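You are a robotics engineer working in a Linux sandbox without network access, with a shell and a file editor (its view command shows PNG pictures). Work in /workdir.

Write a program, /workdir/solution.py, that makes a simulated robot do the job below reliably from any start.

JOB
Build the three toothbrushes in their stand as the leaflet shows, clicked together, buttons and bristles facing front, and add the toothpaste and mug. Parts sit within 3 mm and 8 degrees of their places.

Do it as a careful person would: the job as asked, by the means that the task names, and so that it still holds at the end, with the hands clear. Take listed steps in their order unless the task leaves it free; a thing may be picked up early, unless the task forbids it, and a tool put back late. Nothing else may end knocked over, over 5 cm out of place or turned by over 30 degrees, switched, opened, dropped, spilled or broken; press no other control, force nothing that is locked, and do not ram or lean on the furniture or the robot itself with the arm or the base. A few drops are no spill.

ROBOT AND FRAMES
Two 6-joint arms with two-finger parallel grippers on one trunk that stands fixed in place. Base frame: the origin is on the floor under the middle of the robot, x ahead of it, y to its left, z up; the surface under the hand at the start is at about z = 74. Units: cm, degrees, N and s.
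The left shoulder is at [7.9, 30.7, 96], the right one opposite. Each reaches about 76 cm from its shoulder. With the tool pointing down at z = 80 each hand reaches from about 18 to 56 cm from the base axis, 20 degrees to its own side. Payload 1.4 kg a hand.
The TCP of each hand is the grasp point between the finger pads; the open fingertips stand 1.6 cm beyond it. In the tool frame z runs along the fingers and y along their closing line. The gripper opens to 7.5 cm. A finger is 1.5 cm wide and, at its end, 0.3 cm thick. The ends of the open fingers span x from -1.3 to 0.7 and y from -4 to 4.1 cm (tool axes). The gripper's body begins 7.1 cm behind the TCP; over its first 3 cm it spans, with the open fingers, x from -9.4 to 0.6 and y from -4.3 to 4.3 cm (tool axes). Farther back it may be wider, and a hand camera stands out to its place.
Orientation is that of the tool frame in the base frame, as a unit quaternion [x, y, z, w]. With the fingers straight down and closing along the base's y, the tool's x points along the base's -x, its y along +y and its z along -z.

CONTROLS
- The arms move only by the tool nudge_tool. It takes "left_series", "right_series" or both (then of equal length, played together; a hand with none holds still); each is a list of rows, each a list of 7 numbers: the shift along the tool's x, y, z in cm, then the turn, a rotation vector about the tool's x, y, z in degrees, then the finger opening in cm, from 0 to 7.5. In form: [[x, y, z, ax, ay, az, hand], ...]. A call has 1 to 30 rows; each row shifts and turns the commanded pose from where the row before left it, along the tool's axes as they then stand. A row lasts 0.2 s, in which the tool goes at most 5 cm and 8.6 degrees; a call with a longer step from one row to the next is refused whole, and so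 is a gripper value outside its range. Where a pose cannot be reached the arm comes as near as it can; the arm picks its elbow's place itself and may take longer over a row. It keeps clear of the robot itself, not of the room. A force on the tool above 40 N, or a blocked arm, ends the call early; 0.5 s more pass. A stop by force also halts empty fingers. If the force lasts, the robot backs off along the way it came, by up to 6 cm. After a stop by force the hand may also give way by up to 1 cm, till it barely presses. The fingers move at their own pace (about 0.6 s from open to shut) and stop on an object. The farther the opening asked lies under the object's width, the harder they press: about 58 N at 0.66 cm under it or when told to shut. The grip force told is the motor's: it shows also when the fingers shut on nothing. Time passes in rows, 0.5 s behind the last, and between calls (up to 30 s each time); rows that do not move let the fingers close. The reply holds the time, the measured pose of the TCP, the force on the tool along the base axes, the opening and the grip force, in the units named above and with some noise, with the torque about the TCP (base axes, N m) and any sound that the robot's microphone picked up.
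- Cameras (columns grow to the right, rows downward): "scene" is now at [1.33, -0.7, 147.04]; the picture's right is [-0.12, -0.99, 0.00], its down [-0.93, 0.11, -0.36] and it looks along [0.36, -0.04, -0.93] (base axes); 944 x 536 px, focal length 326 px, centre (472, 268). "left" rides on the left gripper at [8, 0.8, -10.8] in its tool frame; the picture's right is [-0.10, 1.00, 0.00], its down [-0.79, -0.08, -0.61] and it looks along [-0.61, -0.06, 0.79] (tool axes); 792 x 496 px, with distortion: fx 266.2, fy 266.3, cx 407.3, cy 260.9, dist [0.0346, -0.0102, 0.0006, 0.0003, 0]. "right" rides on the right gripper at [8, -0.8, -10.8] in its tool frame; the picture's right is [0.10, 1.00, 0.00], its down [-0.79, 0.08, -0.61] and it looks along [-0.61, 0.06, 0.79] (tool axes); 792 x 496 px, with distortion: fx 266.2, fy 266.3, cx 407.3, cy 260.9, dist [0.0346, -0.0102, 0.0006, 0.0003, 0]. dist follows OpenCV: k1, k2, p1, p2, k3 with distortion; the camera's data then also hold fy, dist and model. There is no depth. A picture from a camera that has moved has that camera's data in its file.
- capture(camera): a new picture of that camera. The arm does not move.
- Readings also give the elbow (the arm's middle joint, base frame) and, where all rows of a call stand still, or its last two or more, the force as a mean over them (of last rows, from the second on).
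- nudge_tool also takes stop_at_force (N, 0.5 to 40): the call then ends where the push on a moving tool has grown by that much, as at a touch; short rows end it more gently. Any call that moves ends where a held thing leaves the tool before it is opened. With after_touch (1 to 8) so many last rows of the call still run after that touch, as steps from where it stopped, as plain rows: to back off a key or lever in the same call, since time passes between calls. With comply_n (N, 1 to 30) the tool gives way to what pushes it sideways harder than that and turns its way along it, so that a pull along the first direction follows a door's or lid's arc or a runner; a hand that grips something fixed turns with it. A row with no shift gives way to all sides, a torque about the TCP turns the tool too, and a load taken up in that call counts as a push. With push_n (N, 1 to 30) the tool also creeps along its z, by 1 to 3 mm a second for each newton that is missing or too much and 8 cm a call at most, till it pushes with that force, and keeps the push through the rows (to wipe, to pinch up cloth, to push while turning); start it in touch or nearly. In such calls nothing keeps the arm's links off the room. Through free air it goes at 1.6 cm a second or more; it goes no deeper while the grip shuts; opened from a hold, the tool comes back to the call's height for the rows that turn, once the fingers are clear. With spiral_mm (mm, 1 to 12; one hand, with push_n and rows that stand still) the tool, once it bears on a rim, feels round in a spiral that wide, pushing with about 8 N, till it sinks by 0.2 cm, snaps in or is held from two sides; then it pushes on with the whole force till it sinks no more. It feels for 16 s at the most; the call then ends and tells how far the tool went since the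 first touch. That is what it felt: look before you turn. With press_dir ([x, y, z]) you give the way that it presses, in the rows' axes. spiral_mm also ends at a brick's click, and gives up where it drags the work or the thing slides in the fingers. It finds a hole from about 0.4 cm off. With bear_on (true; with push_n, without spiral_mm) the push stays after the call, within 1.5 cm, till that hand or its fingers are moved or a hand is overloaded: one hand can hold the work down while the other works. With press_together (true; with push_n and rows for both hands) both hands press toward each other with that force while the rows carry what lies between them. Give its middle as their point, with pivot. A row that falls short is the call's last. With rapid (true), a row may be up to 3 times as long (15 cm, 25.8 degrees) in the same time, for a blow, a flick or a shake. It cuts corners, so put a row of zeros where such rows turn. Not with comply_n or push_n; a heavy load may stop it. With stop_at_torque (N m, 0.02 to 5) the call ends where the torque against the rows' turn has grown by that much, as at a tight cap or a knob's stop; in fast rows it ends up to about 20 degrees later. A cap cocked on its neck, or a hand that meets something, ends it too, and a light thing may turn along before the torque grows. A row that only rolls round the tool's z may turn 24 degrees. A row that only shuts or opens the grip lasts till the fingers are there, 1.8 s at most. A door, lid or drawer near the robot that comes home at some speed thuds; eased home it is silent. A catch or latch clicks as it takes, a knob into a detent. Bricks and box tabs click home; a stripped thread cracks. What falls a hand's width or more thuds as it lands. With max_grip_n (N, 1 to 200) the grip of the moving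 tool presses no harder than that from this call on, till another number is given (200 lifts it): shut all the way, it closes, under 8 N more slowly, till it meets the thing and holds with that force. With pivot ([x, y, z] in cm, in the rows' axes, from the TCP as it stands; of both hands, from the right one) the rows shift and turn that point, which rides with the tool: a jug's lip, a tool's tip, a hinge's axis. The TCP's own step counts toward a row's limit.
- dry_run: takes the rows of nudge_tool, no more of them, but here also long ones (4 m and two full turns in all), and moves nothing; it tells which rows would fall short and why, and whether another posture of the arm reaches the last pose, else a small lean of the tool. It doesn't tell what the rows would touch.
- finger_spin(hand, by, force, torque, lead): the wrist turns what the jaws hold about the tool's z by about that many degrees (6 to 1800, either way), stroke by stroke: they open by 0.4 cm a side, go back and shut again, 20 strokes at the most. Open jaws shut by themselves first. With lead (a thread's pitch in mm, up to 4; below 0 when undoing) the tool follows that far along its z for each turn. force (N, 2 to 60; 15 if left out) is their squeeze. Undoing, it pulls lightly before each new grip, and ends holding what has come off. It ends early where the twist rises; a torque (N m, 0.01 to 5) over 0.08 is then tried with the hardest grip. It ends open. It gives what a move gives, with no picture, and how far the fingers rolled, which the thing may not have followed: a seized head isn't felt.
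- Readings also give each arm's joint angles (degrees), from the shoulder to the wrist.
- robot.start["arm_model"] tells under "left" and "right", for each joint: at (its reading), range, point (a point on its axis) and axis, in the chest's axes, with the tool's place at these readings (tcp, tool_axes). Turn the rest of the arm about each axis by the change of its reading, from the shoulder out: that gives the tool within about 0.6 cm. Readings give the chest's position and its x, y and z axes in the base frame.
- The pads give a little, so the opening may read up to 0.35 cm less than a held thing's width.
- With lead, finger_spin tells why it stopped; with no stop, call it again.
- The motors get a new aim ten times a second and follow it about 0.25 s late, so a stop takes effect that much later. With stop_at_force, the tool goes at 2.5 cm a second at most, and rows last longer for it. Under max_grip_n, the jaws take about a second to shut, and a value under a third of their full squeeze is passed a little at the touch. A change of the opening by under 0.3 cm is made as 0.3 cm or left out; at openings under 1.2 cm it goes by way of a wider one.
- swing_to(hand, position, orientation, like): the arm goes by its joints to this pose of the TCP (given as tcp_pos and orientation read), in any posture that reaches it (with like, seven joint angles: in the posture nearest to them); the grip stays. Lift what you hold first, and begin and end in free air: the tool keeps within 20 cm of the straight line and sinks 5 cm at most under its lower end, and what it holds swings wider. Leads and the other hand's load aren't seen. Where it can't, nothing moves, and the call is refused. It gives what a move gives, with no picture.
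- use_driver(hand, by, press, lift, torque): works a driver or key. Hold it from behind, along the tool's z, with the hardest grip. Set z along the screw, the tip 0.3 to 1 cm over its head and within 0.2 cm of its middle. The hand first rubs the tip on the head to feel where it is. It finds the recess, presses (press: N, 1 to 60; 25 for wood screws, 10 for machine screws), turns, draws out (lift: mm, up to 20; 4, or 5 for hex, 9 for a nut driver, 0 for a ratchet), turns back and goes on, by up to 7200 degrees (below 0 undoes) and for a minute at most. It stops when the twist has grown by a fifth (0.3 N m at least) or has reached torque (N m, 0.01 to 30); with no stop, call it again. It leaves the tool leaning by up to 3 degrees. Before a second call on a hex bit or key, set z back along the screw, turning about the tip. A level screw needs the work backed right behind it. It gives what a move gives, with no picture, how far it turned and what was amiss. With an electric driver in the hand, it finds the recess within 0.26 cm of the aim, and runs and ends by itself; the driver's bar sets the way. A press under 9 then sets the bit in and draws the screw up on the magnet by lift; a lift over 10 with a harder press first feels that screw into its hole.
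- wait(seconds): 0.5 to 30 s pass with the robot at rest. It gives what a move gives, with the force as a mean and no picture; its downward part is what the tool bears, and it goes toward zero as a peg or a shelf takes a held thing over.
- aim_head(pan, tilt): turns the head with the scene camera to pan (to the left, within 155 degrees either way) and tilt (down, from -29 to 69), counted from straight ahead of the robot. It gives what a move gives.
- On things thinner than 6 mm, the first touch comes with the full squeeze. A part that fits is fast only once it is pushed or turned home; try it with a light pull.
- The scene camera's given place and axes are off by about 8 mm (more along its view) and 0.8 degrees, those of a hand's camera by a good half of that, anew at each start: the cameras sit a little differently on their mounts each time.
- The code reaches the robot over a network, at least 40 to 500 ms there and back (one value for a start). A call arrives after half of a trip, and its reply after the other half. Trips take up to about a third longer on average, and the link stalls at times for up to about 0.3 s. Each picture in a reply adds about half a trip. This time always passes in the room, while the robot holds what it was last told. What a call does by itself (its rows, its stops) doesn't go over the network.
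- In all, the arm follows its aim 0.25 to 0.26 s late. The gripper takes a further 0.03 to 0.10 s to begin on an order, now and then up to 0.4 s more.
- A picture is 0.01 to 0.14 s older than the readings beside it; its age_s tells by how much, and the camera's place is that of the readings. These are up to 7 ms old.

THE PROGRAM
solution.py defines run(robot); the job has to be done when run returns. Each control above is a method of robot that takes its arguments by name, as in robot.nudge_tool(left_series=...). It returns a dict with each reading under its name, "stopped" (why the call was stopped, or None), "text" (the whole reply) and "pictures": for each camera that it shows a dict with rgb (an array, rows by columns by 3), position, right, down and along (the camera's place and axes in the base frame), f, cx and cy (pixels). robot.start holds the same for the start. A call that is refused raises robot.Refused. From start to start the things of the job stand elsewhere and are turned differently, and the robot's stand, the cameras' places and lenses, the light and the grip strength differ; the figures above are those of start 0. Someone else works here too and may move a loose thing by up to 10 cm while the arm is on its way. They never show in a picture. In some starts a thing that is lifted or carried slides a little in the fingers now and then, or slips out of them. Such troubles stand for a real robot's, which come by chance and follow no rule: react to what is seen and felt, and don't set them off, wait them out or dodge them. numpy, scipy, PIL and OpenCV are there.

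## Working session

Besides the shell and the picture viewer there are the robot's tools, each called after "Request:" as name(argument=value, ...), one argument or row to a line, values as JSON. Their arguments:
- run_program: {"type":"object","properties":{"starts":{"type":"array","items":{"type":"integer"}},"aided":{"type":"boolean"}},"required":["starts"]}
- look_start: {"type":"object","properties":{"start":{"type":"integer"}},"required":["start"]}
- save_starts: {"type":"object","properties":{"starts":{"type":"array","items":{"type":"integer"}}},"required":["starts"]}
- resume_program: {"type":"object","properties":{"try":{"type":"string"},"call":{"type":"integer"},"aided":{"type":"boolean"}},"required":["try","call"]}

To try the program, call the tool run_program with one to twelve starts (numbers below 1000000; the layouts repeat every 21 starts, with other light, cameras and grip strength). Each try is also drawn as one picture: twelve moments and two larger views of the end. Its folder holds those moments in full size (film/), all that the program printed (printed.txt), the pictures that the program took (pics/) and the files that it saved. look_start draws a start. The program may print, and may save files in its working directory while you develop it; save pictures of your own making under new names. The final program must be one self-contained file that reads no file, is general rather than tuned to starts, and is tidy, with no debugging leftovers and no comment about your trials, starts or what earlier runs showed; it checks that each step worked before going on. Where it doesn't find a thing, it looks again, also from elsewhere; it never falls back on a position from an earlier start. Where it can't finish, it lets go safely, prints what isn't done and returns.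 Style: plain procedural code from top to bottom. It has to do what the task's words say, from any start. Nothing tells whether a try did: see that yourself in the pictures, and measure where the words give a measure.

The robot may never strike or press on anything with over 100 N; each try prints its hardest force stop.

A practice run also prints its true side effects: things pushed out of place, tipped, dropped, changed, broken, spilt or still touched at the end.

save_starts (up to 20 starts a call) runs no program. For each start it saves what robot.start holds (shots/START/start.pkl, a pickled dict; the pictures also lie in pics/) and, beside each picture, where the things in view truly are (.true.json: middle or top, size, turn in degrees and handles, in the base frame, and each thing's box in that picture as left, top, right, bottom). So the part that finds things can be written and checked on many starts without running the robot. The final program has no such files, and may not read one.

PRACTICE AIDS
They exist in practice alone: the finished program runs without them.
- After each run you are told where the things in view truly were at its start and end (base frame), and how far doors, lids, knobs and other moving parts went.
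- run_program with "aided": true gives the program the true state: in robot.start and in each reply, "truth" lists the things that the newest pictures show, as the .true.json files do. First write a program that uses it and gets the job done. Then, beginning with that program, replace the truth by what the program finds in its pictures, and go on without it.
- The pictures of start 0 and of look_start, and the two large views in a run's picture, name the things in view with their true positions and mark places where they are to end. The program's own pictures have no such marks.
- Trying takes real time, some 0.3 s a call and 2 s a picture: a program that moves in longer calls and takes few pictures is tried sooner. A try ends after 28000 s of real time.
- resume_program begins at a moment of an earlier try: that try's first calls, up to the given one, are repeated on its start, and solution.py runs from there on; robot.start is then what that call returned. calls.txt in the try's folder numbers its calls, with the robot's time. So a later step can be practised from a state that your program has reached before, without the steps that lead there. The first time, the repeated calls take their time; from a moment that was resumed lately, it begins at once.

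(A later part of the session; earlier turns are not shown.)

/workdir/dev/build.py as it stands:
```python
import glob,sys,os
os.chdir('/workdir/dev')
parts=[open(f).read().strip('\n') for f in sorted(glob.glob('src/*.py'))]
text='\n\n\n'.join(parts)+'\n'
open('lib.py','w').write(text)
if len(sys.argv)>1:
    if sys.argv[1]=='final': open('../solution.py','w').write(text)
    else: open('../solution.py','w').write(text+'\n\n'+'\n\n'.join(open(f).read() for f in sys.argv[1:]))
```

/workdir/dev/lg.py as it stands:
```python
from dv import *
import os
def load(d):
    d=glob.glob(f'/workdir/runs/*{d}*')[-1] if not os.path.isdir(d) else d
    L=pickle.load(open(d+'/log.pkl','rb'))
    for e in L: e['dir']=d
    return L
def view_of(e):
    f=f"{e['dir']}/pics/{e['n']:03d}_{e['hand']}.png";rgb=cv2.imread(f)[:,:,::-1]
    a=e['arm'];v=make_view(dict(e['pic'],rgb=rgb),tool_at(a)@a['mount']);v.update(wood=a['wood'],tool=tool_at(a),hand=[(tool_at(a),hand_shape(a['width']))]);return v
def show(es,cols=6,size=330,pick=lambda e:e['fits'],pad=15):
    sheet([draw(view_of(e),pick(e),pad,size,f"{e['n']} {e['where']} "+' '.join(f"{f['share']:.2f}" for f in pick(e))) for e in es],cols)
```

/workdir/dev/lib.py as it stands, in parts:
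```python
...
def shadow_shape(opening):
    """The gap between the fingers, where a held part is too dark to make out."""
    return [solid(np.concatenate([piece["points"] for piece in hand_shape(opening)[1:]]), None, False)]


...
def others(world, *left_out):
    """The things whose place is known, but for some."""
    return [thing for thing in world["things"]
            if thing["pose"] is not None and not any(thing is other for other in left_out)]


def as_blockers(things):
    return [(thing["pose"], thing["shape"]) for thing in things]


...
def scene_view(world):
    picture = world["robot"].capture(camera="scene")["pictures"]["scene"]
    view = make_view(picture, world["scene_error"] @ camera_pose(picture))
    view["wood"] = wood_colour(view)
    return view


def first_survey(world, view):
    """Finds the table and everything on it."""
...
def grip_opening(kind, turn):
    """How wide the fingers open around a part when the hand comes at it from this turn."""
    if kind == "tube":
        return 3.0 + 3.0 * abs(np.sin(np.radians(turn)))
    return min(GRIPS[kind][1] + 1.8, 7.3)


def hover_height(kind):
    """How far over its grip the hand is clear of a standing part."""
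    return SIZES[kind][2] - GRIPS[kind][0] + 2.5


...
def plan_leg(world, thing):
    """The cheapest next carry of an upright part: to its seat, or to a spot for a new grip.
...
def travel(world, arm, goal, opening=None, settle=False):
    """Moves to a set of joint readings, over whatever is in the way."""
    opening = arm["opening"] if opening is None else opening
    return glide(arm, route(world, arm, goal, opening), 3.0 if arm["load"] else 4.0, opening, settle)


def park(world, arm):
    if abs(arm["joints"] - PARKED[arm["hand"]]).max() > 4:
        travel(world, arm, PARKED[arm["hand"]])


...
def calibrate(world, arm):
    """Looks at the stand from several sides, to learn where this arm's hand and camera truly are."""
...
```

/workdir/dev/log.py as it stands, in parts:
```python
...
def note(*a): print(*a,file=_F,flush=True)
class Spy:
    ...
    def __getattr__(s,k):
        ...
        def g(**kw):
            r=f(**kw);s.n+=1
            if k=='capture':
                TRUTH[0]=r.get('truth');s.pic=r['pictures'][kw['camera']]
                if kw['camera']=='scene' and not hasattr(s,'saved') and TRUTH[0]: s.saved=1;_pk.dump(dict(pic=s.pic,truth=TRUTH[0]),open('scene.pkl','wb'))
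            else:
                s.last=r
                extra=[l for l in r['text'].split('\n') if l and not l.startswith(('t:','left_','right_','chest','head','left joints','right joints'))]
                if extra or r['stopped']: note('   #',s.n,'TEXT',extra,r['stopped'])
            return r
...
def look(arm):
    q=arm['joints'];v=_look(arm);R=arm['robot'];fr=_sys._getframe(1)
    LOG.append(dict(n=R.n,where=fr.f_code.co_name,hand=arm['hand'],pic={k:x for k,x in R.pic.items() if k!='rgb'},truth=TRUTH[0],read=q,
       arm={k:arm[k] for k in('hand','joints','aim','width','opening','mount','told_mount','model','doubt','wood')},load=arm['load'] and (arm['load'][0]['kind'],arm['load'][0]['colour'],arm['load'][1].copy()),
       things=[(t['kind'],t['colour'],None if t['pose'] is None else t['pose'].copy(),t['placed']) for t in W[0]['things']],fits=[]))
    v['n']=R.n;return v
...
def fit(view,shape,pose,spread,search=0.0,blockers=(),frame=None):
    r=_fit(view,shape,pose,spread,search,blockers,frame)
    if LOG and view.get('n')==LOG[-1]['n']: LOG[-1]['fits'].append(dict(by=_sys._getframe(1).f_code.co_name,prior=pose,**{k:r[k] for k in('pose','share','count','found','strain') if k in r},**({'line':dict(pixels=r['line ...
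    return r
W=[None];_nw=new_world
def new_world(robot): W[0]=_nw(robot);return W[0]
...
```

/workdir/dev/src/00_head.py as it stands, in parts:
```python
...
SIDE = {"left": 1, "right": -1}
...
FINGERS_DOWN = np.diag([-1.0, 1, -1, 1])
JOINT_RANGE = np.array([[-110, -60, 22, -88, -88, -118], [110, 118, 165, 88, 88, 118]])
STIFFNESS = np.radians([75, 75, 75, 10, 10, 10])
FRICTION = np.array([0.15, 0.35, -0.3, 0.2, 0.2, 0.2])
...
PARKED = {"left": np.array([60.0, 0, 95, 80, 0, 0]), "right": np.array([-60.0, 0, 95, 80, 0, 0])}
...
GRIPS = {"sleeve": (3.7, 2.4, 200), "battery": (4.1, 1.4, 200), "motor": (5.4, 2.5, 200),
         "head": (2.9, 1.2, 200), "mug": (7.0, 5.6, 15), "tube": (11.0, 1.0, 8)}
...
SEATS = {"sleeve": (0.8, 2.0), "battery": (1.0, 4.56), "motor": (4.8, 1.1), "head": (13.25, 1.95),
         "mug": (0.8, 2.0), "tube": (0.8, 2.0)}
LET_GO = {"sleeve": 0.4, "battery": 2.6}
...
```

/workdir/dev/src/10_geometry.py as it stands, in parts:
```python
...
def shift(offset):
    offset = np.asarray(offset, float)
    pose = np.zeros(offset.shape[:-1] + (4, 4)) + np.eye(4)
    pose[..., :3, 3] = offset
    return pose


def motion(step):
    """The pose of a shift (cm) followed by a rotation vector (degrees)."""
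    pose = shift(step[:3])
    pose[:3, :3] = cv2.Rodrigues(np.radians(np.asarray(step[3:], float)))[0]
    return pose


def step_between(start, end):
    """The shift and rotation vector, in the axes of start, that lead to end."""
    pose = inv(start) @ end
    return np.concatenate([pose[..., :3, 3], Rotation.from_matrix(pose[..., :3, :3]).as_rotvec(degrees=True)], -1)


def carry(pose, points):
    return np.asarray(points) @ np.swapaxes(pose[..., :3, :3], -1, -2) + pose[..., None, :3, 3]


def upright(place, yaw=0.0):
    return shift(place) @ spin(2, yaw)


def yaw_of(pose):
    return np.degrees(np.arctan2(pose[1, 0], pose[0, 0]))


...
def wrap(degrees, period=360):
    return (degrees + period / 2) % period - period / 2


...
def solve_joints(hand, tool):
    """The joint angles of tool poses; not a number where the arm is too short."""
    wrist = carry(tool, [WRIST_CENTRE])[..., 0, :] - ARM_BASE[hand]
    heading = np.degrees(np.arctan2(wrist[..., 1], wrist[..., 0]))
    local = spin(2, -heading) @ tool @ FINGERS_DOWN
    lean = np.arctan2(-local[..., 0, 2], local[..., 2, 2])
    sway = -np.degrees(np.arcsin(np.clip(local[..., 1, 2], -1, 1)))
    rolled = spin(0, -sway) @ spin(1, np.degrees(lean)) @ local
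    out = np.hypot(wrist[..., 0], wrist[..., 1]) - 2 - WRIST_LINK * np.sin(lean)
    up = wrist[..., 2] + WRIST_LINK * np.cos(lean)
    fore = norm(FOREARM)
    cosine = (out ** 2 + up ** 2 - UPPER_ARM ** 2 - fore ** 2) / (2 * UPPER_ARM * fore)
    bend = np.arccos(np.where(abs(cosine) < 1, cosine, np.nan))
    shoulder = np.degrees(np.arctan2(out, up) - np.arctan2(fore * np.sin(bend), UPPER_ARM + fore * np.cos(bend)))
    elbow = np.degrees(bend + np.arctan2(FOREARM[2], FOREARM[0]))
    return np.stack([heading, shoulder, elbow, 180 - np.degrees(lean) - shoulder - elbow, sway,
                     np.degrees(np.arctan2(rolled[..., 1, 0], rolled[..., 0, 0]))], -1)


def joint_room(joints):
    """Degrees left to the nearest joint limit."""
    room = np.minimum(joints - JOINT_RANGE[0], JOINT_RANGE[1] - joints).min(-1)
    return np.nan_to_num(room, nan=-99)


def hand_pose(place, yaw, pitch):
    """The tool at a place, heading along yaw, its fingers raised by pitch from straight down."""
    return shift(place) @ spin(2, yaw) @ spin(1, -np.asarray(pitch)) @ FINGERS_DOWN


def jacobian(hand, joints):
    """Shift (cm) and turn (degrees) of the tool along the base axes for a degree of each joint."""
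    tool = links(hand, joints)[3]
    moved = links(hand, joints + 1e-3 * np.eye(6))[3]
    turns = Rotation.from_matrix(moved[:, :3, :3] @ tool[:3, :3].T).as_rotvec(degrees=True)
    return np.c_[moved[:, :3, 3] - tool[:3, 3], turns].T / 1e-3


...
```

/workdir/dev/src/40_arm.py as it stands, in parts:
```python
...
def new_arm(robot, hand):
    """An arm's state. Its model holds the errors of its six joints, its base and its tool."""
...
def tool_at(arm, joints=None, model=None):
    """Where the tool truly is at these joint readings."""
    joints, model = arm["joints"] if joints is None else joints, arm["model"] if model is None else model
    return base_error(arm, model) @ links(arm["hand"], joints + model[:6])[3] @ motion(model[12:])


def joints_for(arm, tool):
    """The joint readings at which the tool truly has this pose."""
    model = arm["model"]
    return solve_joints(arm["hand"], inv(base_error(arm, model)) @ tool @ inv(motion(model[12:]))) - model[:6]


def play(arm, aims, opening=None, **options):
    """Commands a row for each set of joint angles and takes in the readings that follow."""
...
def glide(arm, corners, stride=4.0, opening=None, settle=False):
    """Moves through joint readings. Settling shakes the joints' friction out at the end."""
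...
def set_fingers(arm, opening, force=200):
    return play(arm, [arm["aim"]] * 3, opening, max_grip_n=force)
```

```bash
cd /workdir/dev; python3 - <<'EOF'
s=open('src/10_geometry.py').read()
s=s.replace('"""The joint angles of tool poses; not a number where the arm is too short."""','"""The joint angles of tool poses; the elbow is straight where the arm is too short."""')
s=s.replace('np.arccos(np.where(abs(cosine) < 1, cosine, np.nan))','np.arccos(np.clip(cosine, -1, 1))')
s=s.replace('''    room = np.minimum(joints - JOINT_RANGE[0], JOINT_RANGE[1] - joints).min(-1)
    return np.nan_to_num(room, nan=-99)''','''    return np.minimum(joints - JOINT_RANGE[0], JOINT_RANGE[1] - joints).min(-1)''')
open('src/10_geometry.py','w').write(s)
s=open('src/40_arm.py').read()
s+='''

def slide(arm, tool, stride=2.0, settle=True):
    """Moves the tool straight to a pose."""
    start = tool_at(arm)
    poses = [start @ motion(share * step_between(start, tool)) for share in (0.25, 0.5, 0.75, 1)]
    return glide(arm, joints_for(arm, np.array(poses)), stride, None, settle)


def sink(arm, tool, shake=1.5):
    """Lowers the tool to a pose near by, trembling so that neither joints nor parts stick."""
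    change = joints_for(arm, tool) - arm["joints"]
    count = 6 + 2 * int(norm(tool[:3, 3] - tool_at(arm)[:3, 3]) / 0.3)
    shares = np.minimum(np.arange(1, count + 6) / count, 1)
    tremor = shake * np.minimum(np.arange(count + 5)[::-1] / 4, 1) * (-1) ** np.arange(count + 5)
    return play(arm, arm["aim"] + shares[:, None] * change + tremor[:, None] * FRICTION)


def give(arm, force):
    """The joint angles by which the command has to lead for the tool to press down with a force."""
    return -force * jacobian(arm["hand"], arm["joints"] + arm["model"][:6])[2] * np.degrees(0.01) / STIFFNESS
'''
open('src/40_arm.py','w').write(s)
s=open('log.py').read()
s=s.replace("s.n=0","s.n=0;s.k=-1").replace("TRUTH[0]=r.get('truth');","s.k+=1;TRUTH[0]=r.get('truth');").replace("dict(n=R.n,","dict(n=R.n,k=R.k,")
open('log.py','w').write(s)
s=open('lg.py').read()
s=s.replace('''f=f"{e['dir']}/pics/{e['n']:03d}_{e['hand']}.png"''','''f=sorted((f for f in glob.glob(e['dir']+'/pics/*.png') if '/000_' not in f),key=lambda f:int(os.path.basename(f).split('_')[0]))[e['k']]''')
open('lg.py','w').write(s)
EOF
cat > src/80_work.py <<'EOF'
# ---------------------------------------------------------------- picking and placing

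def see_part(world, view, thing, pose, spread, search):
    blockers = [*view["hand"], *as_blockers(others(world, thing))]
    return fit(view, thing["shape"], pose, spread, search, blockers)


def see_load(arm, view):
    """Measures how the part sits in the hand."""
    thing, held = arm["load"]
    pose = view["tool"] @ held
    frame = upright(view["tool"][:3, 3], yaw_of(view["tool"] @ FINGERS_DOWN))
    blockers = [*view["hand"], (view["tool"], shadow_shape(arm["width"]))]
    seen = fit(view, thing["shape"], pose, [0.15, 0.1, 0.15, 0.6, 0.8, 2], 0.5, blockers, frame)
    return seen


def see_seat(world, arm, view, goal):
    """Where a seat is as this picture shows it, by the stand around it."""
    thing, held = arm["load"]
    stand = world["stand"]
    blockers = [*view["hand"], (view["tool"] @ held, thing["shape"]), *as_blockers(others(world, thing, stand))]
    seen = fit(view, stand["shape"], stand["pose"], [0.3, 0.3, 0.3, 0.4, 0.4, 0.4], 0.8, blockers, view["tool"])
    return seen["pose"] @ inv(stand["pose"]) @ goal, seen
EOF
cat > e3.py <<'EOF'
def tr(kind,p):
    nm={'sleeve':'battery sleeve','battery':'toothbrush battery','motor':'motor unit','head':'brush head','tube':'toothpaste tube','mug':'tooth mug'}[kind]
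    T=TRUTH[0] or [];s=[t for t in T if t['name']=='toothbrush stand'];c=[t for t in T if t['name']==nm]
    if s: TS[0]=upright([*s[0]['centre'][:2],74],s[0]['yaw'])
    if not c: return 'unseen'
    G=TS[0]@inv(W[0]['stand']['pose']);p=G@p
    t=min(c,key=lambda t:norm(t['centre']-p[:3,3]-[0,0,3]))
    return f"true {carry(inv(p),[t['centre']])[0][:2]} foot {t['foot_top_z'][0]} tilt {t['tilt']} yaw {wrap(t['yaw']-yaw_of(p)):.0f}"
TS=[None]
def leg_test(world,thing,leg,shake):
    arm,kind=leg['arm'],thing['kind'];height,width,force=GRIPS[kind];R=world['robot']
    grip=hand_pose([0,0,height],leg['turn'],leg['pitch']);up=lambda z:shift([0,0,z])
    note('==',kind,thing.get('hole'),arm['hand'],'turn',leg['turn'],'pitch',leg['pitch'],'final',leg['final'],'call',R.n)
    travel(world,arm,joints_for(arm,up(hover_height(kind))@thing['pose']@grip),grip_opening(kind,leg['turn']),True)
    pose=thing['pose'];ref=None
    for z,spread,search in((1.5,[1,1,.3,.3,.3,8],2.5),(0,[.3,.3,.3,.3,.3,4],.5),(None,[.3,.3,.3,.3,.3,4],.5)):
        v=look(arm);s=see_part(world,v,thing,pose,spread,search)
        if ref is None: ref=s['pose']
        F=upright(ref[:3,3],yaw_of(v['tool']@FINGERS_DOWN))
        note('  see',round(s['share'],2),s['count'],(inv(F)@s['pose'])[:3,3],'moved',step_between(pose,s['pose']))
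        if z is not None: pose=s['pose'];slide(arm,up(z)@pose@grip)
    set_fingers(arm,0,force);held=inv(tool_at(arm))@pose;off=carry(held,[[0,0,height]])[0];held[1,3]-=off[1];arm['load']=(thing,held)
    def inhand(v,tag):
        s=see_load(arm,v);F=upright(v['tool'][:3,3],yaw_of(v['tool']@FINGERS_DOWN))
        note('  ',tag,round(s['share'],2),s['count'],'foot',F[:3,:3].T@(s['pose']-v['tool']@held)[:3,3],'rot',step_between(F,s['pose']@inv(v['tool']@held)@F)[3:]);return inv(v['tool'])@s['pose']
    note('  width',arm['width'],'off',off);inhand(look(arm),'gripped');note('  ',tr(kind,pose))
    slide(arm,up(2.5)@tool_at(arm),1.0,False)
    depth=SEATS[kind][1] if leg['final'] else 0;goal=leg['goal']
    travel(world,arm,joints_for(arm,up(depth+1.6)@goal@inv(held)),settle=True)
    def measure(tag):
        v=look(arm);h=inhand(v,tag)
        seat,s=see_seat(world,arm,v,goal) if leg['final'] else (goal,dict(share=0,count=0))
        F=upright(seat[:3,3],yaw_of(v['tool']@FINGERS_DOWN));miss=(inv(F)@v['tool']@h)[:3,3]-[0,0,depth]
        note('     seat',round(s['share'],2),s['count'],(seat-goal)[:3,3],'MISS',miss,tr(kind,goal));return h,seat,miss,F
    for attempt in range(4):
        for k in range(4):
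            h,seat,miss,F=measure('hover')
            if abs(miss[2]-.45)<.2 and norm(miss[:2])<(.045 if leg['final'] else .3) or k==3: break
            slide(arm,up(depth+.45)@seat@inv(h))
        t0=tool_at(arm);goalt=up(depth-(.7 if leg['final'] else .35))@seat@inv(h);r=sink(arm,goalt,shake)
        short=F[:3,:3].T@(tool_at(arm)-goalt)[:3,3];note('  SINK short',short,'force',r[arm['hand']+'_wrist_force'])
        h2,seat2,miss,F=measure('sunk')
        if short[2]<.35 or not leg['final']: break
        slide(arm,up(1.3)@t0@np.eye(4) if 0 else up(.5)@t0)
    if leg['final']:
        goalt=up(LET_GO.get(kind,-.3)-depth-miss[2])@tool_at(arm);r=sink(arm,goalt,shake);note('  DOWN short',F[:3,:3].T@(tool_at(arm)-goalt)[:3,3]);measure('down')
        if kind in('motor','head'):
            base=arm['aim'];t0=tool_at(arm);q0=arm['joints'];last=0
            for f in(5,10,15,20,26,32):
                r=play(arm,[base+give(arm,x) for x in np.linspace(last,f,6)[1:]]+[base+give(arm,f)]*2);last=f
                note('  PUSH',f,F[:3,:3].T@(tool_at(arm)-t0)[:3,3],'dq',arm['joints']-q0,'F',r[arm['hand']+'_wrist_force'])
                if 'click' in r['text'].lower() or r['stopped']: break
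            measure('pushed')
            if not r['stopped']: play(arm,[base+give(arm,x) for x in np.linspace(last,0,8)[1:]])
    play(arm,[arm['aim']]*3,grip_opening(kind,leg['turn']));arm['load']=None;thing['pose']=goal;thing['placed']=leg['final']
    slide(arm,up(3)@tool_at(arm),1.5,False);look(arm);note('  END',tr(kind,goal))
def run(robot):
    world=new_world(robot);world['arms']={h:new_arm(robot,h) for h in SIDE}
    for h in SIDE: glide(world['arms'][h],[PARKED[h]])
    robot.aim_head(pan=0,tilt=55)
    first_survey(world,scene_view(world));tr('mug',np.eye(4))
    for h,arm in world['arms'].items():
        ok=calibrate(world,arm);note(h,ok,arm['model'],(arm['mount']-arm['told_mount'])[:3,3]);park(world,arm)
    for n,thing in enumerate(world['parts']):
        if thing.get('hole')=='teal': continue
        for k in range(3):
            leg=plan_leg(world,thing)
            for a in world['arms'].values():
                if a is not leg['arm']: park(world,a)
            leg_test(world,thing,leg,1.5)
            if leg['final']: break
    for a in world['arms'].values(): park(world,a)
EOF
python3 build.py e3.py log.py
```

```text
(no output)
```

Request:
run_program(
  starts=[24,39],
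  aided=true,
)

```text
start 24: the program ran to its end; ended at 677 s after 332 calls; force stops 0; side effects: none; picture: runs/012_start24/film.png
truly, at the start (base frame, cm): toothbrush stand middle [46.8, -2.4, 75.4], turned -83.0 degrees; battery sleeve middle [61.3, 13.0, 76.4], turned 161.0 degrees; toothbrush battery middle [25.5, 11.6, 76.5], turned -44.0 degrees; battery sleeve middle [49.6, 40.8, 76.4], turned 60.0 degrees; toothbrush battery middle [31.3, 24.9, 76.5], turned 168.0 degrees; battery sleeve middle [56.8, 28.7, 76.4], turned 133.0 degrees; toothbrush battery middle [55.8, 6.1, 76.5], turned 105.0 degrees; toothpaste tube middle [35.7, 43.3, 80.3], turned -147.0 degrees; tooth mug middle [47.3, 25.1, 78.2], turned 7.0 degrees; motor unit middle [47.0, -36.3, 80.0], turned -92.0 degrees; brush head middle [39.6, -42.5, 78.5], turned -92.0 degrees; motor unit middle [46.8, -42.8, 80.0], turned -92.0 degrees; brush head middle [40.1, -29.5, 78.5], turned -92.0 degrees; motor unit middle [47.3, -29.8, 80.0], turned -92.0 degrees; brush head middle [39.8, -36.0, 78.5], turned -92.0 degrees; peg board middle [43.5, -36.2, 75.3], turned -92.0 degrees
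truly, at the end (base frame, cm): toothbrush stand middle [46.8, -2.4, 75.4], turned -83.0 degrees; battery sleeve middle [61.4, 13.0, 76.4], turned 161.0 degrees; toothbrush battery middle [25.5, 11.6, 76.5], turned -44.0 degrees; battery sleeve middle [46.5, 4.9, 77.2], turned -5.0 degrees; toothbrush battery middle [46.5, 4.9, 77.7], turned 149.0 degrees; battery sleeve middle [47.2, -1.4, 77.2], turned 109.0 degrees; toothpaste tube middle [47.8, -7.8, 81.1], turned -93.0 degrees; tooth mug middle [48.2, -14.9, 79.0], turned -42.0 degrees; motor unit middle [46.9, -36.3, 80.0], turned -92.0 degrees; brush head middle [39.5, -42.6, 78.5], turned -92.0 degrees; motor unit middle [59.0, 7.8, 75.2], turned 176.0 degrees; brush head middle [37.3, 1.6, 74.7], turned 108.0 degrees; motor unit middle [47.2, -1.4, 84.0], turned -81.0 degrees; brush head middle [47.0, -1.4, 91.1], turned -74.0 degrees; peg board middle [43.4, -36.2, 75.3], turned -92.0 degrees

start 39: the program ran to its end; ended at 731 s after 320 calls; force stops 0; side effects: none; picture: runs/012_start39/film.png
truly, at the start (base frame, cm): toothbrush stand middle [42.6, -1.2, 75.4], turned -100.0 degrees; battery sleeve middle [39.9, 20.2, 76.4], turned 33.0 degrees; toothbrush battery middle [27.6, 32.6, 76.5], turned -130.0 degrees; battery sleeve middle [57.5, 21.4, 76.4], turned 29.0 degrees; toothbrush battery middle [57.5, 11.5, 76.5], turned -78.0 degrees; battery sleeve middle [67.9, 31.0, 76.4], turned -120.0 degrees; toothbrush battery middle [27.0, 1.4, 76.5], turned 3.0 degrees; toothpaste tube middle [56.2, -0.2, 80.3], turned -107.0 degrees; tooth mug middle [40.0, 27.1, 78.2], turned -89.0 degrees; motor unit middle [45.9, -30.0, 80.0], turned -53.0 degrees; brush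 head middle [44.0, -39.5, 78.5], turned -53.0 degrees; motor unit middle [49.8, -35.2, 80.0], turned -53.0 degrees; brush head middle [36.2, -29.1, 78.5], turned -53.0 degrees; motor unit middle [42.0, -24.8, 80.0], turned -53.0 degrees; brush head middle [40.1, -34.3, 78.5], turned -53.0 degrees; cell block middle [31.0, 12.0, 74.9], turned -90.0 degrees
truly, at the end (base frame, cm): toothbrush stand middle [42.6, -1.2, 75.4], turned -100.0 degrees; battery sleeve middle [39.9, 20.2, 76.4], turned 33.0 degrees; battery sleeve middle [44.3, 5.9, 77.2], turned 1.0 degrees; battery sleeve middle [43.2, -0.3, 77.2], turned -146.0 degrees; toothbrush battery middle [27.0, 1.4, 76.5], turned 3.0 degrees; toothpaste tube middle [42.0, -6.5, 81.1], turned -102.0 degrees; tooth mug middle [40.3, -13.5, 79.0], turned -148.0 degrees; motor unit middle [45.7, -30.0, 80.0], turned -53.0 degrees; brush head middle [43.8, -39.5, 78.5], turned -53.0 degrees; motor unit middle [44.3, 5.9, 84.0], turned -103.0 degrees; brush head middle [44.1, 5.9, 91.1], turned -101.0 degrees; motor unit middle [43.2, -0.3, 84.0], turned -105.0 degrees; brush head middle [43.0, -0.3, 91.1], turned -103.0 degrees; peg board middle [42.9, -32.1, 75.3], turned -53.0 degrees
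```

```bash
cd /workdir/dev; cut -c1-190 ../runs/012_start39/notes.txt | sed 's/  */ /g' | head -150
```

```text
left True [ 0.54 1. 0.09 0.04 -0.22 1.75 0.97 -0.59 -0.24 0.02 -1.06 0.04 0.1 -0. -0.21 0.01 0.04 -0.03] [-0.15 0.48 -0.56]
right True [ 0.15 0.72 1.09 0.78 1.19 1.58 2.37 -0.82 -0.16 -0.1 -1.27 0.01 0.14 -0.11 -0.19 -0.08 0.09 -0.02] [-1.26 -0.04 1.36]
== sleeve purple left turn 15 pitch 30 final True call 34
 see 0.95 123 [0. 0. 0.] moved [ 0.13 0.15 0.07 0.02 -0.05 0.99]
 see 0.96 132 [-0.02 0.02 0.03] moved [-0.03 0.01 0.03 -0.02 -0.04 0.1 ]
 see 0.91 133 [-0.03 -0.01 0.05] moved [ 0. -0.03 0.03 0.1 -0.09 1.92]
 width 2.28 off [-0.08 0.05 0.01]
 gripped 1.0 63 foot [-0.05 -0.01 0. ] rot [ 0.07 0.04 -0.04]
 true [ 0.07 -0.27] foot 74.0 tilt 0 yaw 41
 hover 0.99 66 foot [-0.16 0.01 0.08] rot [ 0.13 -0.29 0.08]
 seat 0.88 399 [0.13 0.06 0. ] MISS [-0.15 -0.14 2.14] true [-0.03 -0.19] foot 78.9 tilt 1 yaw 41
 hover 1.0 59 foot [-0.02 -0.01 -0.06] rot [-0.17 0.68 -0.13]
 seat 0.87 402 [0.13 0.06 0.03] MISS [ 0.31 -0.06 0.34] true [0.27 0.07] foot 77.2 tilt 0 yaw 41
 hover 0.91 50 foot [ 0.04 -0.02 -0.1 ] rot [-0.39 0.29 -0.46]
 seat 0.86 392 [0.1 0.01 0.04] MISS [ 0.08 -0.02 0.37] true [-0.02 -0.04] foot 77.3 tilt 1 yaw 41
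 hover 0.98 59 foot [-0.03 -0.01 -0.05] rot [-0.05 0.71 -0.15]
 seat 0.87 394 [ 0.07 -0.01 0.04] MISS [-0. -0. 0.56] true [-0.02 -0.04] foot 77.4 tilt 1 yaw 42
 SINK short [-0.08 -0.01 0.04] force [0.9, 0.7, -0.8]
 sunk 0.85 45 foot [ 0.11 -0.02 0.26] rot [ 0.01 -0.03 0.3 ]
 seat 0.86 388 [0.08 0.06 0.02] MISS [ 0.15 -0.09 -0.33] true [-0.1 -0.11] foot 76.2 tilt 1 yaw 41
 DOWN short [-0.04 0.04 0.03]
 down 0.33 20 foot [-0.03 -0.03 0. ] rot [-0.04 -0.22 0.01]
 seat 0.88 398 [0.09 0.03 0.02] MISS [ 0.05 -0.05 -1.83] true [-0.02 -0.04] foot 75.0 tilt 1 yaw 41
 END true [-0.02 -0.04] foot 74.8 tilt 0 yaw 41
== sleeve orange left turn -15 pitch 37 final True call 58
 see 0.95 124 [0. 0. 0.] moved [ 0.21 0.14 0.29 -0.05 -0.01 2.05]
 see 0.84 118 [-0.03 -0.11 -0.03] moved [-0.06 -0.1 -0.03 -0.03 -0.07 -0.14]
 see 0.76 112 [-0.03 -0.06 -0.01] moved [ 0.02 0.05 0.02 0.19 -0.1 -1.53]
 width 2.26 off [0.13 0.05 0.14]
 gripped 1.0 67 foot [-0.09 0.01 0.24] rot [0.15 0.18 0.24]
 true [-0.05 -0.39] foot 74.2 tilt 0 yaw -130
 hover 1.0 64 foot [-0.15 0.01 0.24] rot [ 0.24 0.96 -0.04]
 seat 0.86 261 [ 0.07 -0.03 0.09] MISS [ 0.49 -0.12 2.51] true [ 0.4 -0.27] foot 79.3 tilt 1 yaw -131
 hover 0.59 33 foot [ 0.07 -0.07 0.15] rot [-1.1 -0.2 0.03]
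 seat 0.87 302 [ 0.08 -0.03 0.08] MISS [0.05 0.11 0.21] true [-0.17 0.24] foot 77.1 tilt 1 yaw -130
 hover 0.81 46 foot [ 0.03 -0.01 0.15] rot [-0.06 -0.13 0.09]
 seat 0.86 290 [ 0.06 -0.05 0.07] MISS [ 0.07 -0.09 0.55] true [-0.13 -0.08] foot 77.4 tilt 1 yaw -131
 hover 0.82 47 foot [ 0.05 -0.02 0.14] rot [-0.31 -0.2 0.18]
 seat 0.86 296 [ 0.06 -0.02 0.06] MISS [-0.07 0.1 0.43] true [-0.26 0.19] foot 77.3 tilt 0 yaw -130
 SINK short [-0.01 -0.13 0.23] force [0.5, 1.2, -0.4]
 sunk 0.44 23 foot [ 0.33 -0.21 0.21] rot [-1.21 -0.44 -0.34]
 seat 0.87 308 [ 0.03 -0.05 0.07] MISS [ 0.37 -0.23 -0.39] true [-0.13 -0.08] foot 76.4 tilt 1 yaw -131
 DOWN short [-0.04 0.05 -0.1 ]
 down 0.18 10 foot [0.1 0.13 0.08] rot [ 0.31 -0.16 -0.03]
 seat 0.87 316 [0.12 0.02 0.09] MISS [ 0.19 0.09 -1.85] true [-0.04 -0.04] foot 75.1 tilt 1 yaw -131
 END true [-0.04 -0.04] foot 74.8 tilt 0 yaw -129
== battery purple left turn 60 pitch 20 final True call 82
 see 0.93 69 [0. 0. 0.] moved [-0.1 0.21 -0.06 0.08 0.1 2.22]
 see 0.95 78 [0.03 0.02 0.02] moved [-0. 0.03 0.02 -0.12 0.01 2.38]
 see 0.93 85 [ 0.06 0.02 -0. ] moved [ 0.01 0.03 -0.02 0.01 0.17 -0.21]
 width 1.24 off [-0.12 -0.02 -0.06]
 gripped 1.0 44 foot [-0.01 0. -0.04] rot [0.3 0.49 0.2 ]
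 true [ 0.27 -0.15] foot 74.0 tilt 0 yaw -138
 hover 0.91 40 foot [-0.02 0.05 -0.01] rot [0.41 0.01 0.31]
 seat 0.86 327 [0.14 0.07 0.01] MISS [0.27 0.14 1.71] true [0.04 0.25] foot 81.2 tilt 0 yaw -138
 hover 0.85 39 foot [-0.08 0.05 0.03] rot [0.28 0.26 0.18]
 seat 0.86 322 [ 0.06 0.02 -0.01] MISS [-0.1 0.03 0.64] true [ 0.02 -0.05] foot 80.1 tilt 1 yaw -137
 hover 0.87 40 foot [-0.09 0.05 0.03] rot [0.11 0.39 0.19]
 seat 0.86 326 [ 0.09 0.02 -0. ] MISS [-0.04 -0.02 0.34] true [0.03 0.05] foot 79.8 tilt 0 yaw -138
 hover 0.8 35 foot [ 0.01 0.05 -0.06] rot [-0.04 0.45 -0.09]
 seat 0.85 319 [ 0.06 -0.01 -0.01] MISS [0.25 0.07 0.46] true [0.04 0.25] foot 80.0 tilt 0 yaw -137
 SINK short [-0.12 0. -0.17] force [-0.2, -0.4, -0.7]
 sunk 0.73 24 foot [0.11 0.03 0.52] rot [ 0.16 -0.08 0.11]
 seat 0.86 329 [ 0.08 0.01 -0. ] MISS [ 0.05 -0.02 -0.3 ] true [ 0.01 -0.15] foot 78.7 tilt 0 yaw -137
 DOWN short [ 0.06 -0.05 0.25]
 down 0.23 11 foot [-0.07 0.05 0.03] rot [0.37 0.03 0.18]
 seat 0.85 336 [ 0.06 0.01 -0.01] MISS [ 0.02 -0.02 -2.2 ] true [0.13 0.05] foot 77.3 tilt 1 yaw -137
 END true [0.03 0.05] foot 75.2 tilt 0 yaw -140
== battery orange left turn -30 pitch 30 final True call 107
 see 0.74 57 [0. 0. 0.] moved [ 0.12 -0.07 0.1 0.18 -0.19 -6.6 ]
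 see 0.78 69 [-0.04 0.03 -0.01] moved [-0.02 0.05 -0.01 -0.05 -0.02 -0.15]
 see 0.58 56 [-0.03 -0.03 0.04] moved [-0.02 -0.06 0.05 -0.11 0.06 -0.16]
 width 1.26 off [-0.3 0.09 -0.23]
 gripped 0.84 36 foot [-0.06 0.01 0.06] rot [ 0.23 -0.01 -0.11]
 true [-0.14 -0.11] foot 74.0 tilt 1 yaw -76
 hover 0.71 29 foot [ 0.01 -0.01 0.06] rot [-0.12 0.11 0.09]
 seat 0.84 214 [ 0.05 -0.1 0.06] MISS [0.13 0.02 2.04] true [-0.06 0.07] foot 81.6 tilt 0 yaw -75
 hover 0.72 28 foot [ 0.15 0. -0.07] rot [-0.04 -0.05 -0.13]
 seat 0.85 240 [ 0.12 -0.02 0.05] MISS [ 0.25 -0.07 0.46] true [-0.05 -0.03] foot 80.2 tilt 0 yaw -76
 hover 0.74 29 foot [ 0.17 0.01 -0.11] rot [ 0.07 -0.22 0.03]
 seat 0.84 245 [0.11 0.01 0.07] MISS [0.03 0.06 0.25] true [-0.28 0.14] foot 80.0 tilt 0 yaw -75
 hover 0.77 30 foot [ 0.19 0.01 -0.13] rot [ 0.14 -0.23 -0.03]
 seat 0.84 245 [0.14 0.03 0.04] MISS [-0.01 -0. 0.48] true [-0.28 0.14] foot 80.2 tilt 0 yaw -76
 SINK short [-0.06 -0.21 0.06] force [-0.7, 1.0, -0.7]
 sunk 0.65 24 foot [0.23 0.01 0.15] rot [ 0.67 -0.3 0. ]
 seat 0.86 265 [0.14 0.04 0.01] MISS [ 0.08 -0.01 -0.36] true [-0.28 0.14] foot 79.1 tilt 0 yaw -76
 DOWN short [ 0.06 -0.04 0.12]
 down 0.12 5 foot [0.13 0.06 0.02] rot [ 0.07 -0.1 0.06]
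 seat 0.85 272 [ 0.07 -0.02 0.03] MISS [ 0.14 0.16 -1.99] true [-0.08 0.17] foot 77.6 tilt 0 yaw -75
 END true [ 0.05 -0.01] foot 75.2 tilt 0 yaw -64
== motor purple right turn 105 pitch 30 final True call 132
 see 0.94 133 [0. 0. 0.] moved [-0.18 0.1 0.09 -0.18 -0.19 -0.07]
 see 0.9 183 [0.02 0.05 0. ] moved [-0.05 0. 0. 0.08 -0.02 0.3 ]
 see 0.89 186 [-0.08 0.04 0.01] moved [ 0.04 -0.09 0.01 0.1 0.04 -0.5 ]
 width 2.32 off [ 0.04 0.14 -0.1 ]
 gripped 0.99 96 foot [-0.03 0.07 0.02] rot [0.58 0.34 0.08]
 true [ 0.04 -0.29] foot 74.8 tilt 1 yaw -1
 hover 0.99 95 foot [-0.03 0.08 0.05] rot [ 0.84 -0.18 0.36]
 seat 0.96 187 [0.14 0.06 0.11] MISS [-0.25 0.13 1.99] true [ 0.05 -0.14] foot 81.8 tilt 1 yaw 0
 hover 0.99 96 foot [-0.03 0.07 0.05] rot [ 0.75 -0.13 0.43]
 seat 0.95 199 [ 0.17 -0. 0.12] MISS [0.11 0. 0.35] true [-0.01 0.16] foot 80.2 tilt 0 yaw -1
 hover 0.98 95 foot [-0.02 0.07 0.05] rot [ 0.75 -0.1 0.45]
 seat 0.95 200 [ 0.18 -0.04 0.09] MISS [-0.03 0.02 0.62] true [0.01 0.06] foot 80.5 tilt 0 yaw 0
 SINK short [-0.09 0.03 -0.1 ] force [-0.8, -1.7, -1.5]
 sunk 0.84 81 foot [-0.01 0.09 0.02] rot [0.9 0.11 0.3 ]
 seat 0.94 236 [ 0.17 -0.06 0.13] MISS [-0.06 0.03 -0.87] true [ 0.03 -0.04] foot 79.0 tilt 0 yaw -1
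 DOWN short [0.06 0.07 0.4 ]
 down 0.84 81 foot [-0. 0.09 0.03] rot [ 0.95 -0.12 0.37]
 seat 0.94 231 [ 0.16 -0.05 0.1 ] MISS [ 0.03 0.07 -0.94] true [-0.09 0.04] foot 78.9 tilt 0 yaw 0
 PUSH 5 [-0.05 0.01 -0.17] dq [ 0.01 0.11 0.17 -0.18 0.11 -0.01] F [0.2, 0.5, 6.7]
 PUSH 10 [-0.15 0.04 -0.34] dq [ 0.06 0.32 0.1 -0.06 0.28 -0.07] F [-0.5, -0.7, 10.4]
 PUSH 15 [-0.24 0.05 -0.48] dq [ 0.1 0.42 0.19 -0.06 0.38 -0.06] F [-1.2, -0.7, 15.2]
 PUSH 20 [-0.38 0.07 -0.66] dq [ 0.18 0.69 0.02 0.27 0.49 -0.2 ] F [0.4, 0.0, 20.6]
 # 157 TEXT ['heard: snap'] None
 PUSH 26 [-0.6 -0.15 -1.1 ] dq [ 0.13 0.61 1.06 -0.28 0.69 -0.02] F [-0.8, -0.1, 25.9]
 # 158 TEXT ['stops so far: 1', 'stopped in row 7 (right hand): the arm was blocked; the commanded pose is now the measured one'] stopped in row 7 (right hand): the arm was blocked; the co
 PUSH 32 [-0.05 0.14 -0.24] dq [ 0.22 0.37 -0.12 -0.14 -0.22 -0.01] F [0.3, 1.2, 3.4]
 pushed 0.84 81 foot [-0.01 0.09 0.02] rot [0.93 0.14 0.42]
 seat 0.95 234 [ 0.08 0.01 -0. ] MISS [ 0.07 0.08 -1.09] true [-0.09 0.04] foot 78.8 tilt 0 yaw 0
 # 160 TEXT ['stops so far: 1'] None
 # 161 TEXT ['stops so far: 1'] None
 END true [-0.09 0.04] foot 78.8 tilt 0 yaw 0
== motor orange right turn 165 pitch 20 final True call 162
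 # 163 TEXT ['stops so far: 1'] None
 # 164 TEXT ['stops so far: 1'] None
 see 0.48 56 [0. 0. 0.] moved [-0.38 -0.04 0.22 -0.11 0.12 4.57]
 # 166 TEXT ['stops so far: 1'] None
 see 0.32 58 [0.19 0.11 0.09] moved [-0.21 -0.06 0.09 -0.27 0.04 0.93]
 # 168 TEXT ['stops so far: 1'] None
 see 0.52 76 [-0.36 0. -0.17] moved [ 0.56 -0.04 -0.25 0.37 -0. 2.93]
 # 170 TEXT ['stops so far: 1'] None
 width 2.3 off [0.03 0.14 0.02]
 gripped 0.1 7 foot [-0. -0.02 -0. ] rot [-0.25 -0.08 0.4 ]
 true [ 0.22 -0.05] foot 74.8 tilt 0 yaw -6
 # 172 TEXT ['stops so far: 1'] None
 # 173 TEXT ['stops so far: 1'] None
 hover 0.83 65 foot [-0.25 0.01 -0.16] rot [ 0.03 0.91 -0.3 ]
 seat 0.89 167 [0.15 0.1 0.05] MISS [-0.21 0.58 1.78] true [ 0.01 -0.56] foot 81.5 tilt 1 yaw -6
 # 175 TEXT ['stops so far: 1'] None
 hover 0.79 62 foot [-0.26 0. -0.15] rot [-0.05 0.8 -0.74]
 seat 0.9 179 [0.18 0.04 0.08] MISS [-0.1 0.12 0.34] true [ 0.04 -0.14] foot 80.1 tilt 1 yaw -6
 # 177 TEXT ['stops so far: 1'] None
 hover 0.91 69 foot [-0.25 -0.01 -0.16] rot [-0.26 1.01 -0.52]
 seat 0.88 167 [0.16 0.09 0.05] MISS [ 0.08 -0.21 0.46] true [-0.03 0.25] foot 80.2 tilt 1 yaw -5
 # 179 TEXT ['stops so far: 1'] None
 hover 0.76 58 foot [-0.25 0.01 -0.16] rot [-0.03 0.97 -0.46]
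 seat 0.9 173 [0.16 0.07 0.06] MISS [-0.16 0.14 0.64] true [ 0.14 -0.13] foot 80.4 tilt 1 yaw -6
 # 181 TEXT ['stops so far: 1'] None
 SINK short [ 0.33 -0.08 0.5 ] force [-0.2, 0.2, 1.4]
 sunk 0.85 66 foot [-0.26 -0.01 -0.15] rot [-0.22 0.86 0. ]
```

```bash
cd /workdir/dev; grep -v "stops so far: 1'\] None" ../runs/012_start39/notes.txt | cut -c1-150 | sed 's/  */ /g' | sed -n '142,290p' | grep -v "^ see\|^ true\|^ down\|^ sunk\|^ pushed" | sed 's/ rot .*//; s/ dq \[[^]]*\]//' | tr '\n' '|' | sed 's/|  *seat/ seat/g' | tr '|' '\n' | sed 's/seat \([0-9.]*\) [0-9]* \[[^]]*\]/s\1/'; echo; grep -n "==\|END\|SINK\|snap\|width\|real" ../runs/012_start24/notes.txt | cut -c1-120| sed 's/  */ /g'
```

```text
 s0.88 MISS [-0.03 -0.13 0.2 ] true [-0.01 0.15] foot 79.9 tilt 1 yaw -5
 hover 0.82 63 foot [-0.24 0. -0.16] s0.89 MISS [0.05 0.01 0.48] true [-0.09 0.03] foot 80.2 tilt 1 yaw -5
 hover 0.83 65 foot [-0.25 -0. -0.16] s0.88 MISS [-0. -0.01 0.65] true [0.01 0.05] foot 80.4 tilt 1 yaw -6
 SINK short [ 0.02 0.09 -0.07] force [-0.3, 0.1, -0.5] s0.91 MISS [ 0.12 0.04 -0.25] true [ 0.03 -0.05] foot 79.0 tilt 1 yaw -6
 DOWN short [ 0.09 -0.11 1. ] s0.91 MISS [ 0.19 -0.08 -0.32] true [0.01 0.05] foot 78.9 tilt 1 yaw -6
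 PUSH 5 [ 0.01 0.04 -0.14] F [-0.3, -0.3, 7.7]
 PUSH 10 [-0.01 0.07 -0.28] F [0.2, -0.5, 13.6]
 PUSH 15 [-0.08 0.08 -0.38] F [-0.2, -1.4, 18.2]
 PUSH 20 [-0.2 0.12 -0.62] F [-0.1, -0.6, 22.2]
 PUSH 26 [-0.53 0.53 -1.34] F [-1.0, -1.5, 27.1]
 # 200 TEXT ['stops so far: 2', 'stopped in row 7 (right hand): the arm was blocked; the commanded pose is now the measured one'] stopped in row 7 (
 PUSH 32 [-0.02 0.14 -0.14] F [-0.6, -0.7, 3.5] s0.91 MISS [ 0.11 -0.02 -0.38] true [ 0.12 -0.03] foot 78.8 tilt 1 yaw -6
 # 202 TEXT ['stops so far: 2'] None
 # 203 TEXT ['stops so far: 2'] None
 END true [-0.09 0.03] foot 78.8 tilt 0 yaw -6
== head purple right turn 90 pitch 30 final True call 204
 # 205 TEXT ['stops so far: 2'] None
 # 207 TEXT ['stops so far: 2'] None
 # 209 TEXT ['stops so far: 2'] None
 # 211 TEXT ['stops so far: 2'] None
 width 1.12 off [ 0.01 -0.02 -0.04]
 gripped 0.98 44 foot [ 0.09 -0.01 -0.01]
 # 213 TEXT ['stops so far: 2'] None
 # 214 TEXT ['stops so far: 2'] None
 hover 0.98 42 foot [ 0.01 -0.01 0.06] s1.0 MISS [-0.86 0.36 0.82] true [-0.36 -0.72] foot 89.8 tilt 1 yaw -1
 # 216 TEXT ['stops so far: 2'] None
 hover 0.91 41 foot [-0.02 -0.01 0.06] s1.0 MISS [0.03 0.14 0.99] true [-0.19 0.02] foot 90.0 tilt 0 yaw -1
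 # 218 TEXT ['stops so far: 2'] None
 hover 0.95 42 foot [-0.01 -0.01 0.04] s1.0 MISS [ 0.18 -0.07 0.25] true [0.09 0.17] foot 89.3 tilt 0 yaw -1
 # 220 TEXT ['stops so far: 2'] None
 hover 0.89 40 foot [-0.02 -0.01 0.07] s1.0 MISS [-0.16 0.1 0.53] true [-0.07 -0.06] foot 89.6 tilt 0 yaw -1
 # 222 TEXT ['stops so far: 2'] None
 SINK short [0.04 0.08 0.23] force [-1.8, -1.4, -0.3] s1.0 MISS [ 0.09 0.13 -0.42] true [-0.1 0.14] foot 88.6 tilt 0 yaw -1
 # 224 TEXT ['stops so far: 2'] None
 DOWN short [0.32 0.39 1.62] s0.99 MISS [ 0.5 0.59 -0.53] true [-0.45 0.38] foot 88.5 tilt 3 yaw -1
 # 226 TEXT ['stops so far: 2'] None
 PUSH 5 [-0.14 -0.01 -0.17] F [-0.8, -0.6, 9.1]
 # 227 TEXT ['stops so far: 2'] None
 PUSH 10 [-0.44 -0.26 -0.97] F [-1.6, -0.4, 11.9]
 # 228 TEXT ['stops so far: 2'] None
 PUSH 15 [-0.58 -0.28 -1.37] F [-1.3, -0.6, 15.0]
 # 229 TEXT ['heard: snap', 'stops so far: 2'] None
 PUSH 20 [-0.68 -0.48 -1.83] F [-1.4, 0.4, 21.6]
 # 230 TEXT ['stops so far: 2'] None
 PUSH 26 [-0.8 -0.58 -2.54] F [-1.5, -1.8, 25.5]
 # 231 TEXT ['stops so far: 3', 'stopped in row 4 (right hand): the arm was blocked; the commanded pose is now the measured one'] stopped in row 4 (
 PUSH 32 [-0.23 -0.18 -1.15] F [0.6, 1.4, 3.3] s1.0 MISS [ 0.32 0.14 -1.79] true [-0.16 0.44] foot 87.3 tilt 2 yaw -1
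 # 233 TEXT ['stops so far: 3'] None
 # 234 TEXT ['stops so far: 3'] None
 END true [-0.05 -0.16] foot 87.3 tilt 0 yaw -1
== head orange right turn 90 pitch 20 final True call 235
 # 236 TEXT ['stops so far: 3'] None
 # 237 TEXT ['stops so far: 3'] None
 # 239 TEXT ['stops so far: 3'] None
 # 241 TEXT ['stops so far: 3'] None
 # 243 TEXT ['stops so far: 3'] None
 width 1.16 off [-0.04 0.03 0.09]
 gripped 1.0 34 foot [ 0.14 0.02 -0.07]
 # 245 TEXT ['stops so far: 3'] None
 # 246 TEXT ['stops so far: 3'] None
 hover 1.0 38 foot [-0.02 -0. 0.08] s0.95 MISS [-0.8 0.85 1.82] true [-0.76 -0.79] foot 90.8 tilt 2 yaw -4
 # 248 TEXT ['stops so far: 3'] None
 hover 0.97 37 foot [-0.01 -0. 0.09] s0.95 MISS [-0.07 -0.05 0.08] true [ 0.04 -0.14] foot 89.1 tilt 0 yaw -4
 # 250 TEXT ['stops so far: 3'] None
 hover 0.97 37 foot [-0.02 -0. 0.1 ] s0.95 MISS [-0.05 0.03 0.66] true [-0.07 -0.06] foot 89.7 tilt 0 yaw -3
 # 252 TEXT ['stops so far: 3'] None
 hover 1.0 38 foot [-0.02 -0. 0.1 ] s0.97 MISS [0.12 0.09 0.56] true [-0.09 0.03] foot 89.6 tilt 0 yaw -4
 # 254 TEXT ['stops so far: 3'] None
 SINK short [-0.13 0.1 0.22] force [-0.3, 0.0, -0.1] s0.95 MISS [-0.04 0.09 -0.47] true [-0.06 -0.16] foot 88.6 tilt 0 yaw -4
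 # 256 TEXT ['stops so far: 3'] None
 DOWN short [0.35 0.36 1.62] s1.0 MISS [ 0.43 0.51 -0.51] true [-0.44 0.28] foot 88.5 tilt 3 yaw -3
 # 258 TEXT ['stops so far: 3'] None
 PUSH 5 [-0.04 -0.04 -0.21] F [0.3, -0.1, 10.1]
 # 259 TEXT ['stops so far: 3'] None
 PUSH 10 [-0.3 -0.38 -0.93] F [0.2, 0.4, 12.3]
 # 260 TEXT ['stops so far: 3'] None
 PUSH 15 [-0.46 -0.31 -1.27] F [-0.6, -0.9, 17.0]
 # 261 TEXT ['heard: snap', 'stops so far: 3'] None
 PUSH 20 [-0.57 -0.36 -1.66] F [-0.5, -0.9, 21.8]
 # 262 TEXT ['stops so far: 3'] None
 PUSH 26 [-0.81 -0.53 -2.27] F [-0.3, 0.6, 27.0]
 # 263 TEXT ['stops so far: 4', 'stopped in row 7 (right hand): the arm was blocked; the commanded pose is now the measured one'] stopped in row 7 (
 PUSH 32 [-0.42 -0.23 -1.21] F [-0.4, 0.8, 2.4] s0.95 MISS [-0.07 0.09 -1.74] true [-0.09 0.03] foot 87.3 tilt 0 yaw -3
 # 265 TEXT ['stops so far: 4'] None
 # 266 TEXT ['stops so far: 4'] None
 END true [-0.06 -0.16] foot 87.3 tilt 1 yaw -3
 # 268 TEXT ['stops so far: 4'] None
== mug None left turn 0 pitch 30 final True call 268
 # 269 TEXT ['stops so far: 4'] None
 # 271 TEXT ['stops so far: 4'] None
 # 273 TEXT ['stops so far: 4'] None
 # 275 TEXT ['stops so far: 4'] None
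 width 5.52 off [ 0.09 0.04 -0.12]
 gripped 1.0 93 foot [-0.1 -0.03 0.05]
 # 277 TEXT ['stops so far: 4'] None
 # 278 TEXT ['stops so far: 4'] None
 # 279 TEXT ['stops so far: 4'] None
 hover 1.0 93 foot [-0.09 -0.03 0.03] s0.88 MISS [-0.03 0.11 1.68] true [-0.11 0.04] foot 78.5 tilt 0 yaw -94
 # 281 TEXT ['stops so far: 4'] None
 hover 0.97 90 foot [-0.09 -0.03 0.03] s0.88 MISS [0.08 0.06 0.56] true [-0.03 -0.02] foot 77.4 tilt 0 yaw -93
 # 283 TEXT ['stops so far: 4'] None
 hover 0.98 91 foot [-0.08 -0.03 0.02] s0.88 MISS [ 0.09 -0.07 0.64] true [-0. -0.16] foot 77.5 tilt 0 yaw -93
 # 285 TEXT ['stops so far: 4'] None
 hover 0.94 87 foot [-0.05 -0.03 -0.01] s0.87 MISS [-0.11 -0.02 0.32] true [-0.22 -0.12] foot 77.2 tilt 1 yaw -93
 # 287 TEXT ['stops so far: 4'] None

3:== sleeve purple left turn 0 pitch 30 final True call 34
7: width 2.3 off [-0.07 0. -0.07]
18: SINK short [-0.11 0.07 0.23] force [-0.2, -0.3, 0.3]
24: END true [-0.02 -0.01] foot 74.8 tilt 0 yaw 31
25:== sleeve orange left turn -30 pitch 30 final True call 59
29: width 2.3 off [-0.02 0.02 0.04]
40: SINK short [0. 0.06 0.06] force [1.4, -1.2, -0.1]
46: END true [-0.09 0.05] foot 74.8 tilt 0 yaw 116
47:== battery purple left turn -30 pitch 20 final True call 83
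51: width 1.25 off [-0.19 -0.03 -0.05]
62: SINK short [-0.1 -0.01 -0. ] force [0.2, 0.3, 0.1]
68: END true [0.08 0.02] foot 75.2 tilt 0 yaw 157
69:== battery orange left turn -30 pitch 30 final True call 107
73: width 1.26 off [-0.04 0.07 -0. ]
84: SINK short [-0.04 0.08 0.12] force [2.4, -2.4, -0.7]
90: END true [0. 0.06] foot 75.2 tilt 0 yaw 101
91:== motor purple right turn 105 pitch 30 final True call 132
95: width 2.35 off [ 0. -0.04 -0.09]
106: SINK short [0.21 0.13 0.34] force [0.3, 0.4, 0.7]
122: END true [-1.44 12.95] foot 73.4 tilt 91 yaw -101
123:== motor orange right turn -180 pitch 20 final True call 163
132: width 2.27 off [-0.07 -0.01 0.01]
149: SINK short [-0.03 -0.06 0.4 ] force [0.1, -1.3, 0.2]
165: SINK short [0.1 0.08 0.2 ] force [-1.3, -1.2, 0.0]
178: # 199 TEXT ['heard: snap', 'stops so far: 1'] None
188: END true [-0.04 0.12] foot 78.8 tilt 0 yaw 0
189:== head purple right turn 90 pitch 30 final True call 205
197: width 1.15 off [-0.05 0.02 -0.02]
214: SINK short [-0.07 -0.13 -0.23] force [1.9, 1.2, 1.3]
238: END true [ 2.07 -9.34] foot 74.0 tilt 90 yaw -169
239:== head orange right turn 90 pitch 30 final True call 237
248: width 1.15 off [-0.13 0.04 -0.01]
265: SINK short [0.06 0.07 0.24] force [0.7, 1.7, 1.2]
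278: # 263 TEXT ['heard: snap', 'stops so far: 2'] None
288: END true [ 0.02 -0.19] foot 87.3 tilt 1 yaw 9
290:== mug None left turn -15 pitch 37 final True call 270
298: width 5.55 off [-0.1 0.1 0.02]
316: SINK short [ 0.1 -0.04 0.36] force [-4.4, 3.4, -0.7]
332: SINK short [-0.2 0.12 -0.61] force [-4.7, 4.6, -0.6]
341: END true [-0.04 -0.15] foot 74.8 tilt 0 yaw -4
342:== tube None left turn -80 pitch 44 final True call 305
351: width 4.16 off [-0.03 0.02 0.01]
369: SINK short [-0.14 0.05 0.04] force [0.4, 1.0, -1.0]
378: END true [-0.08 0.07] foot 74.8 tilt 0 yaw 170
380:real 899 cpu 24
```

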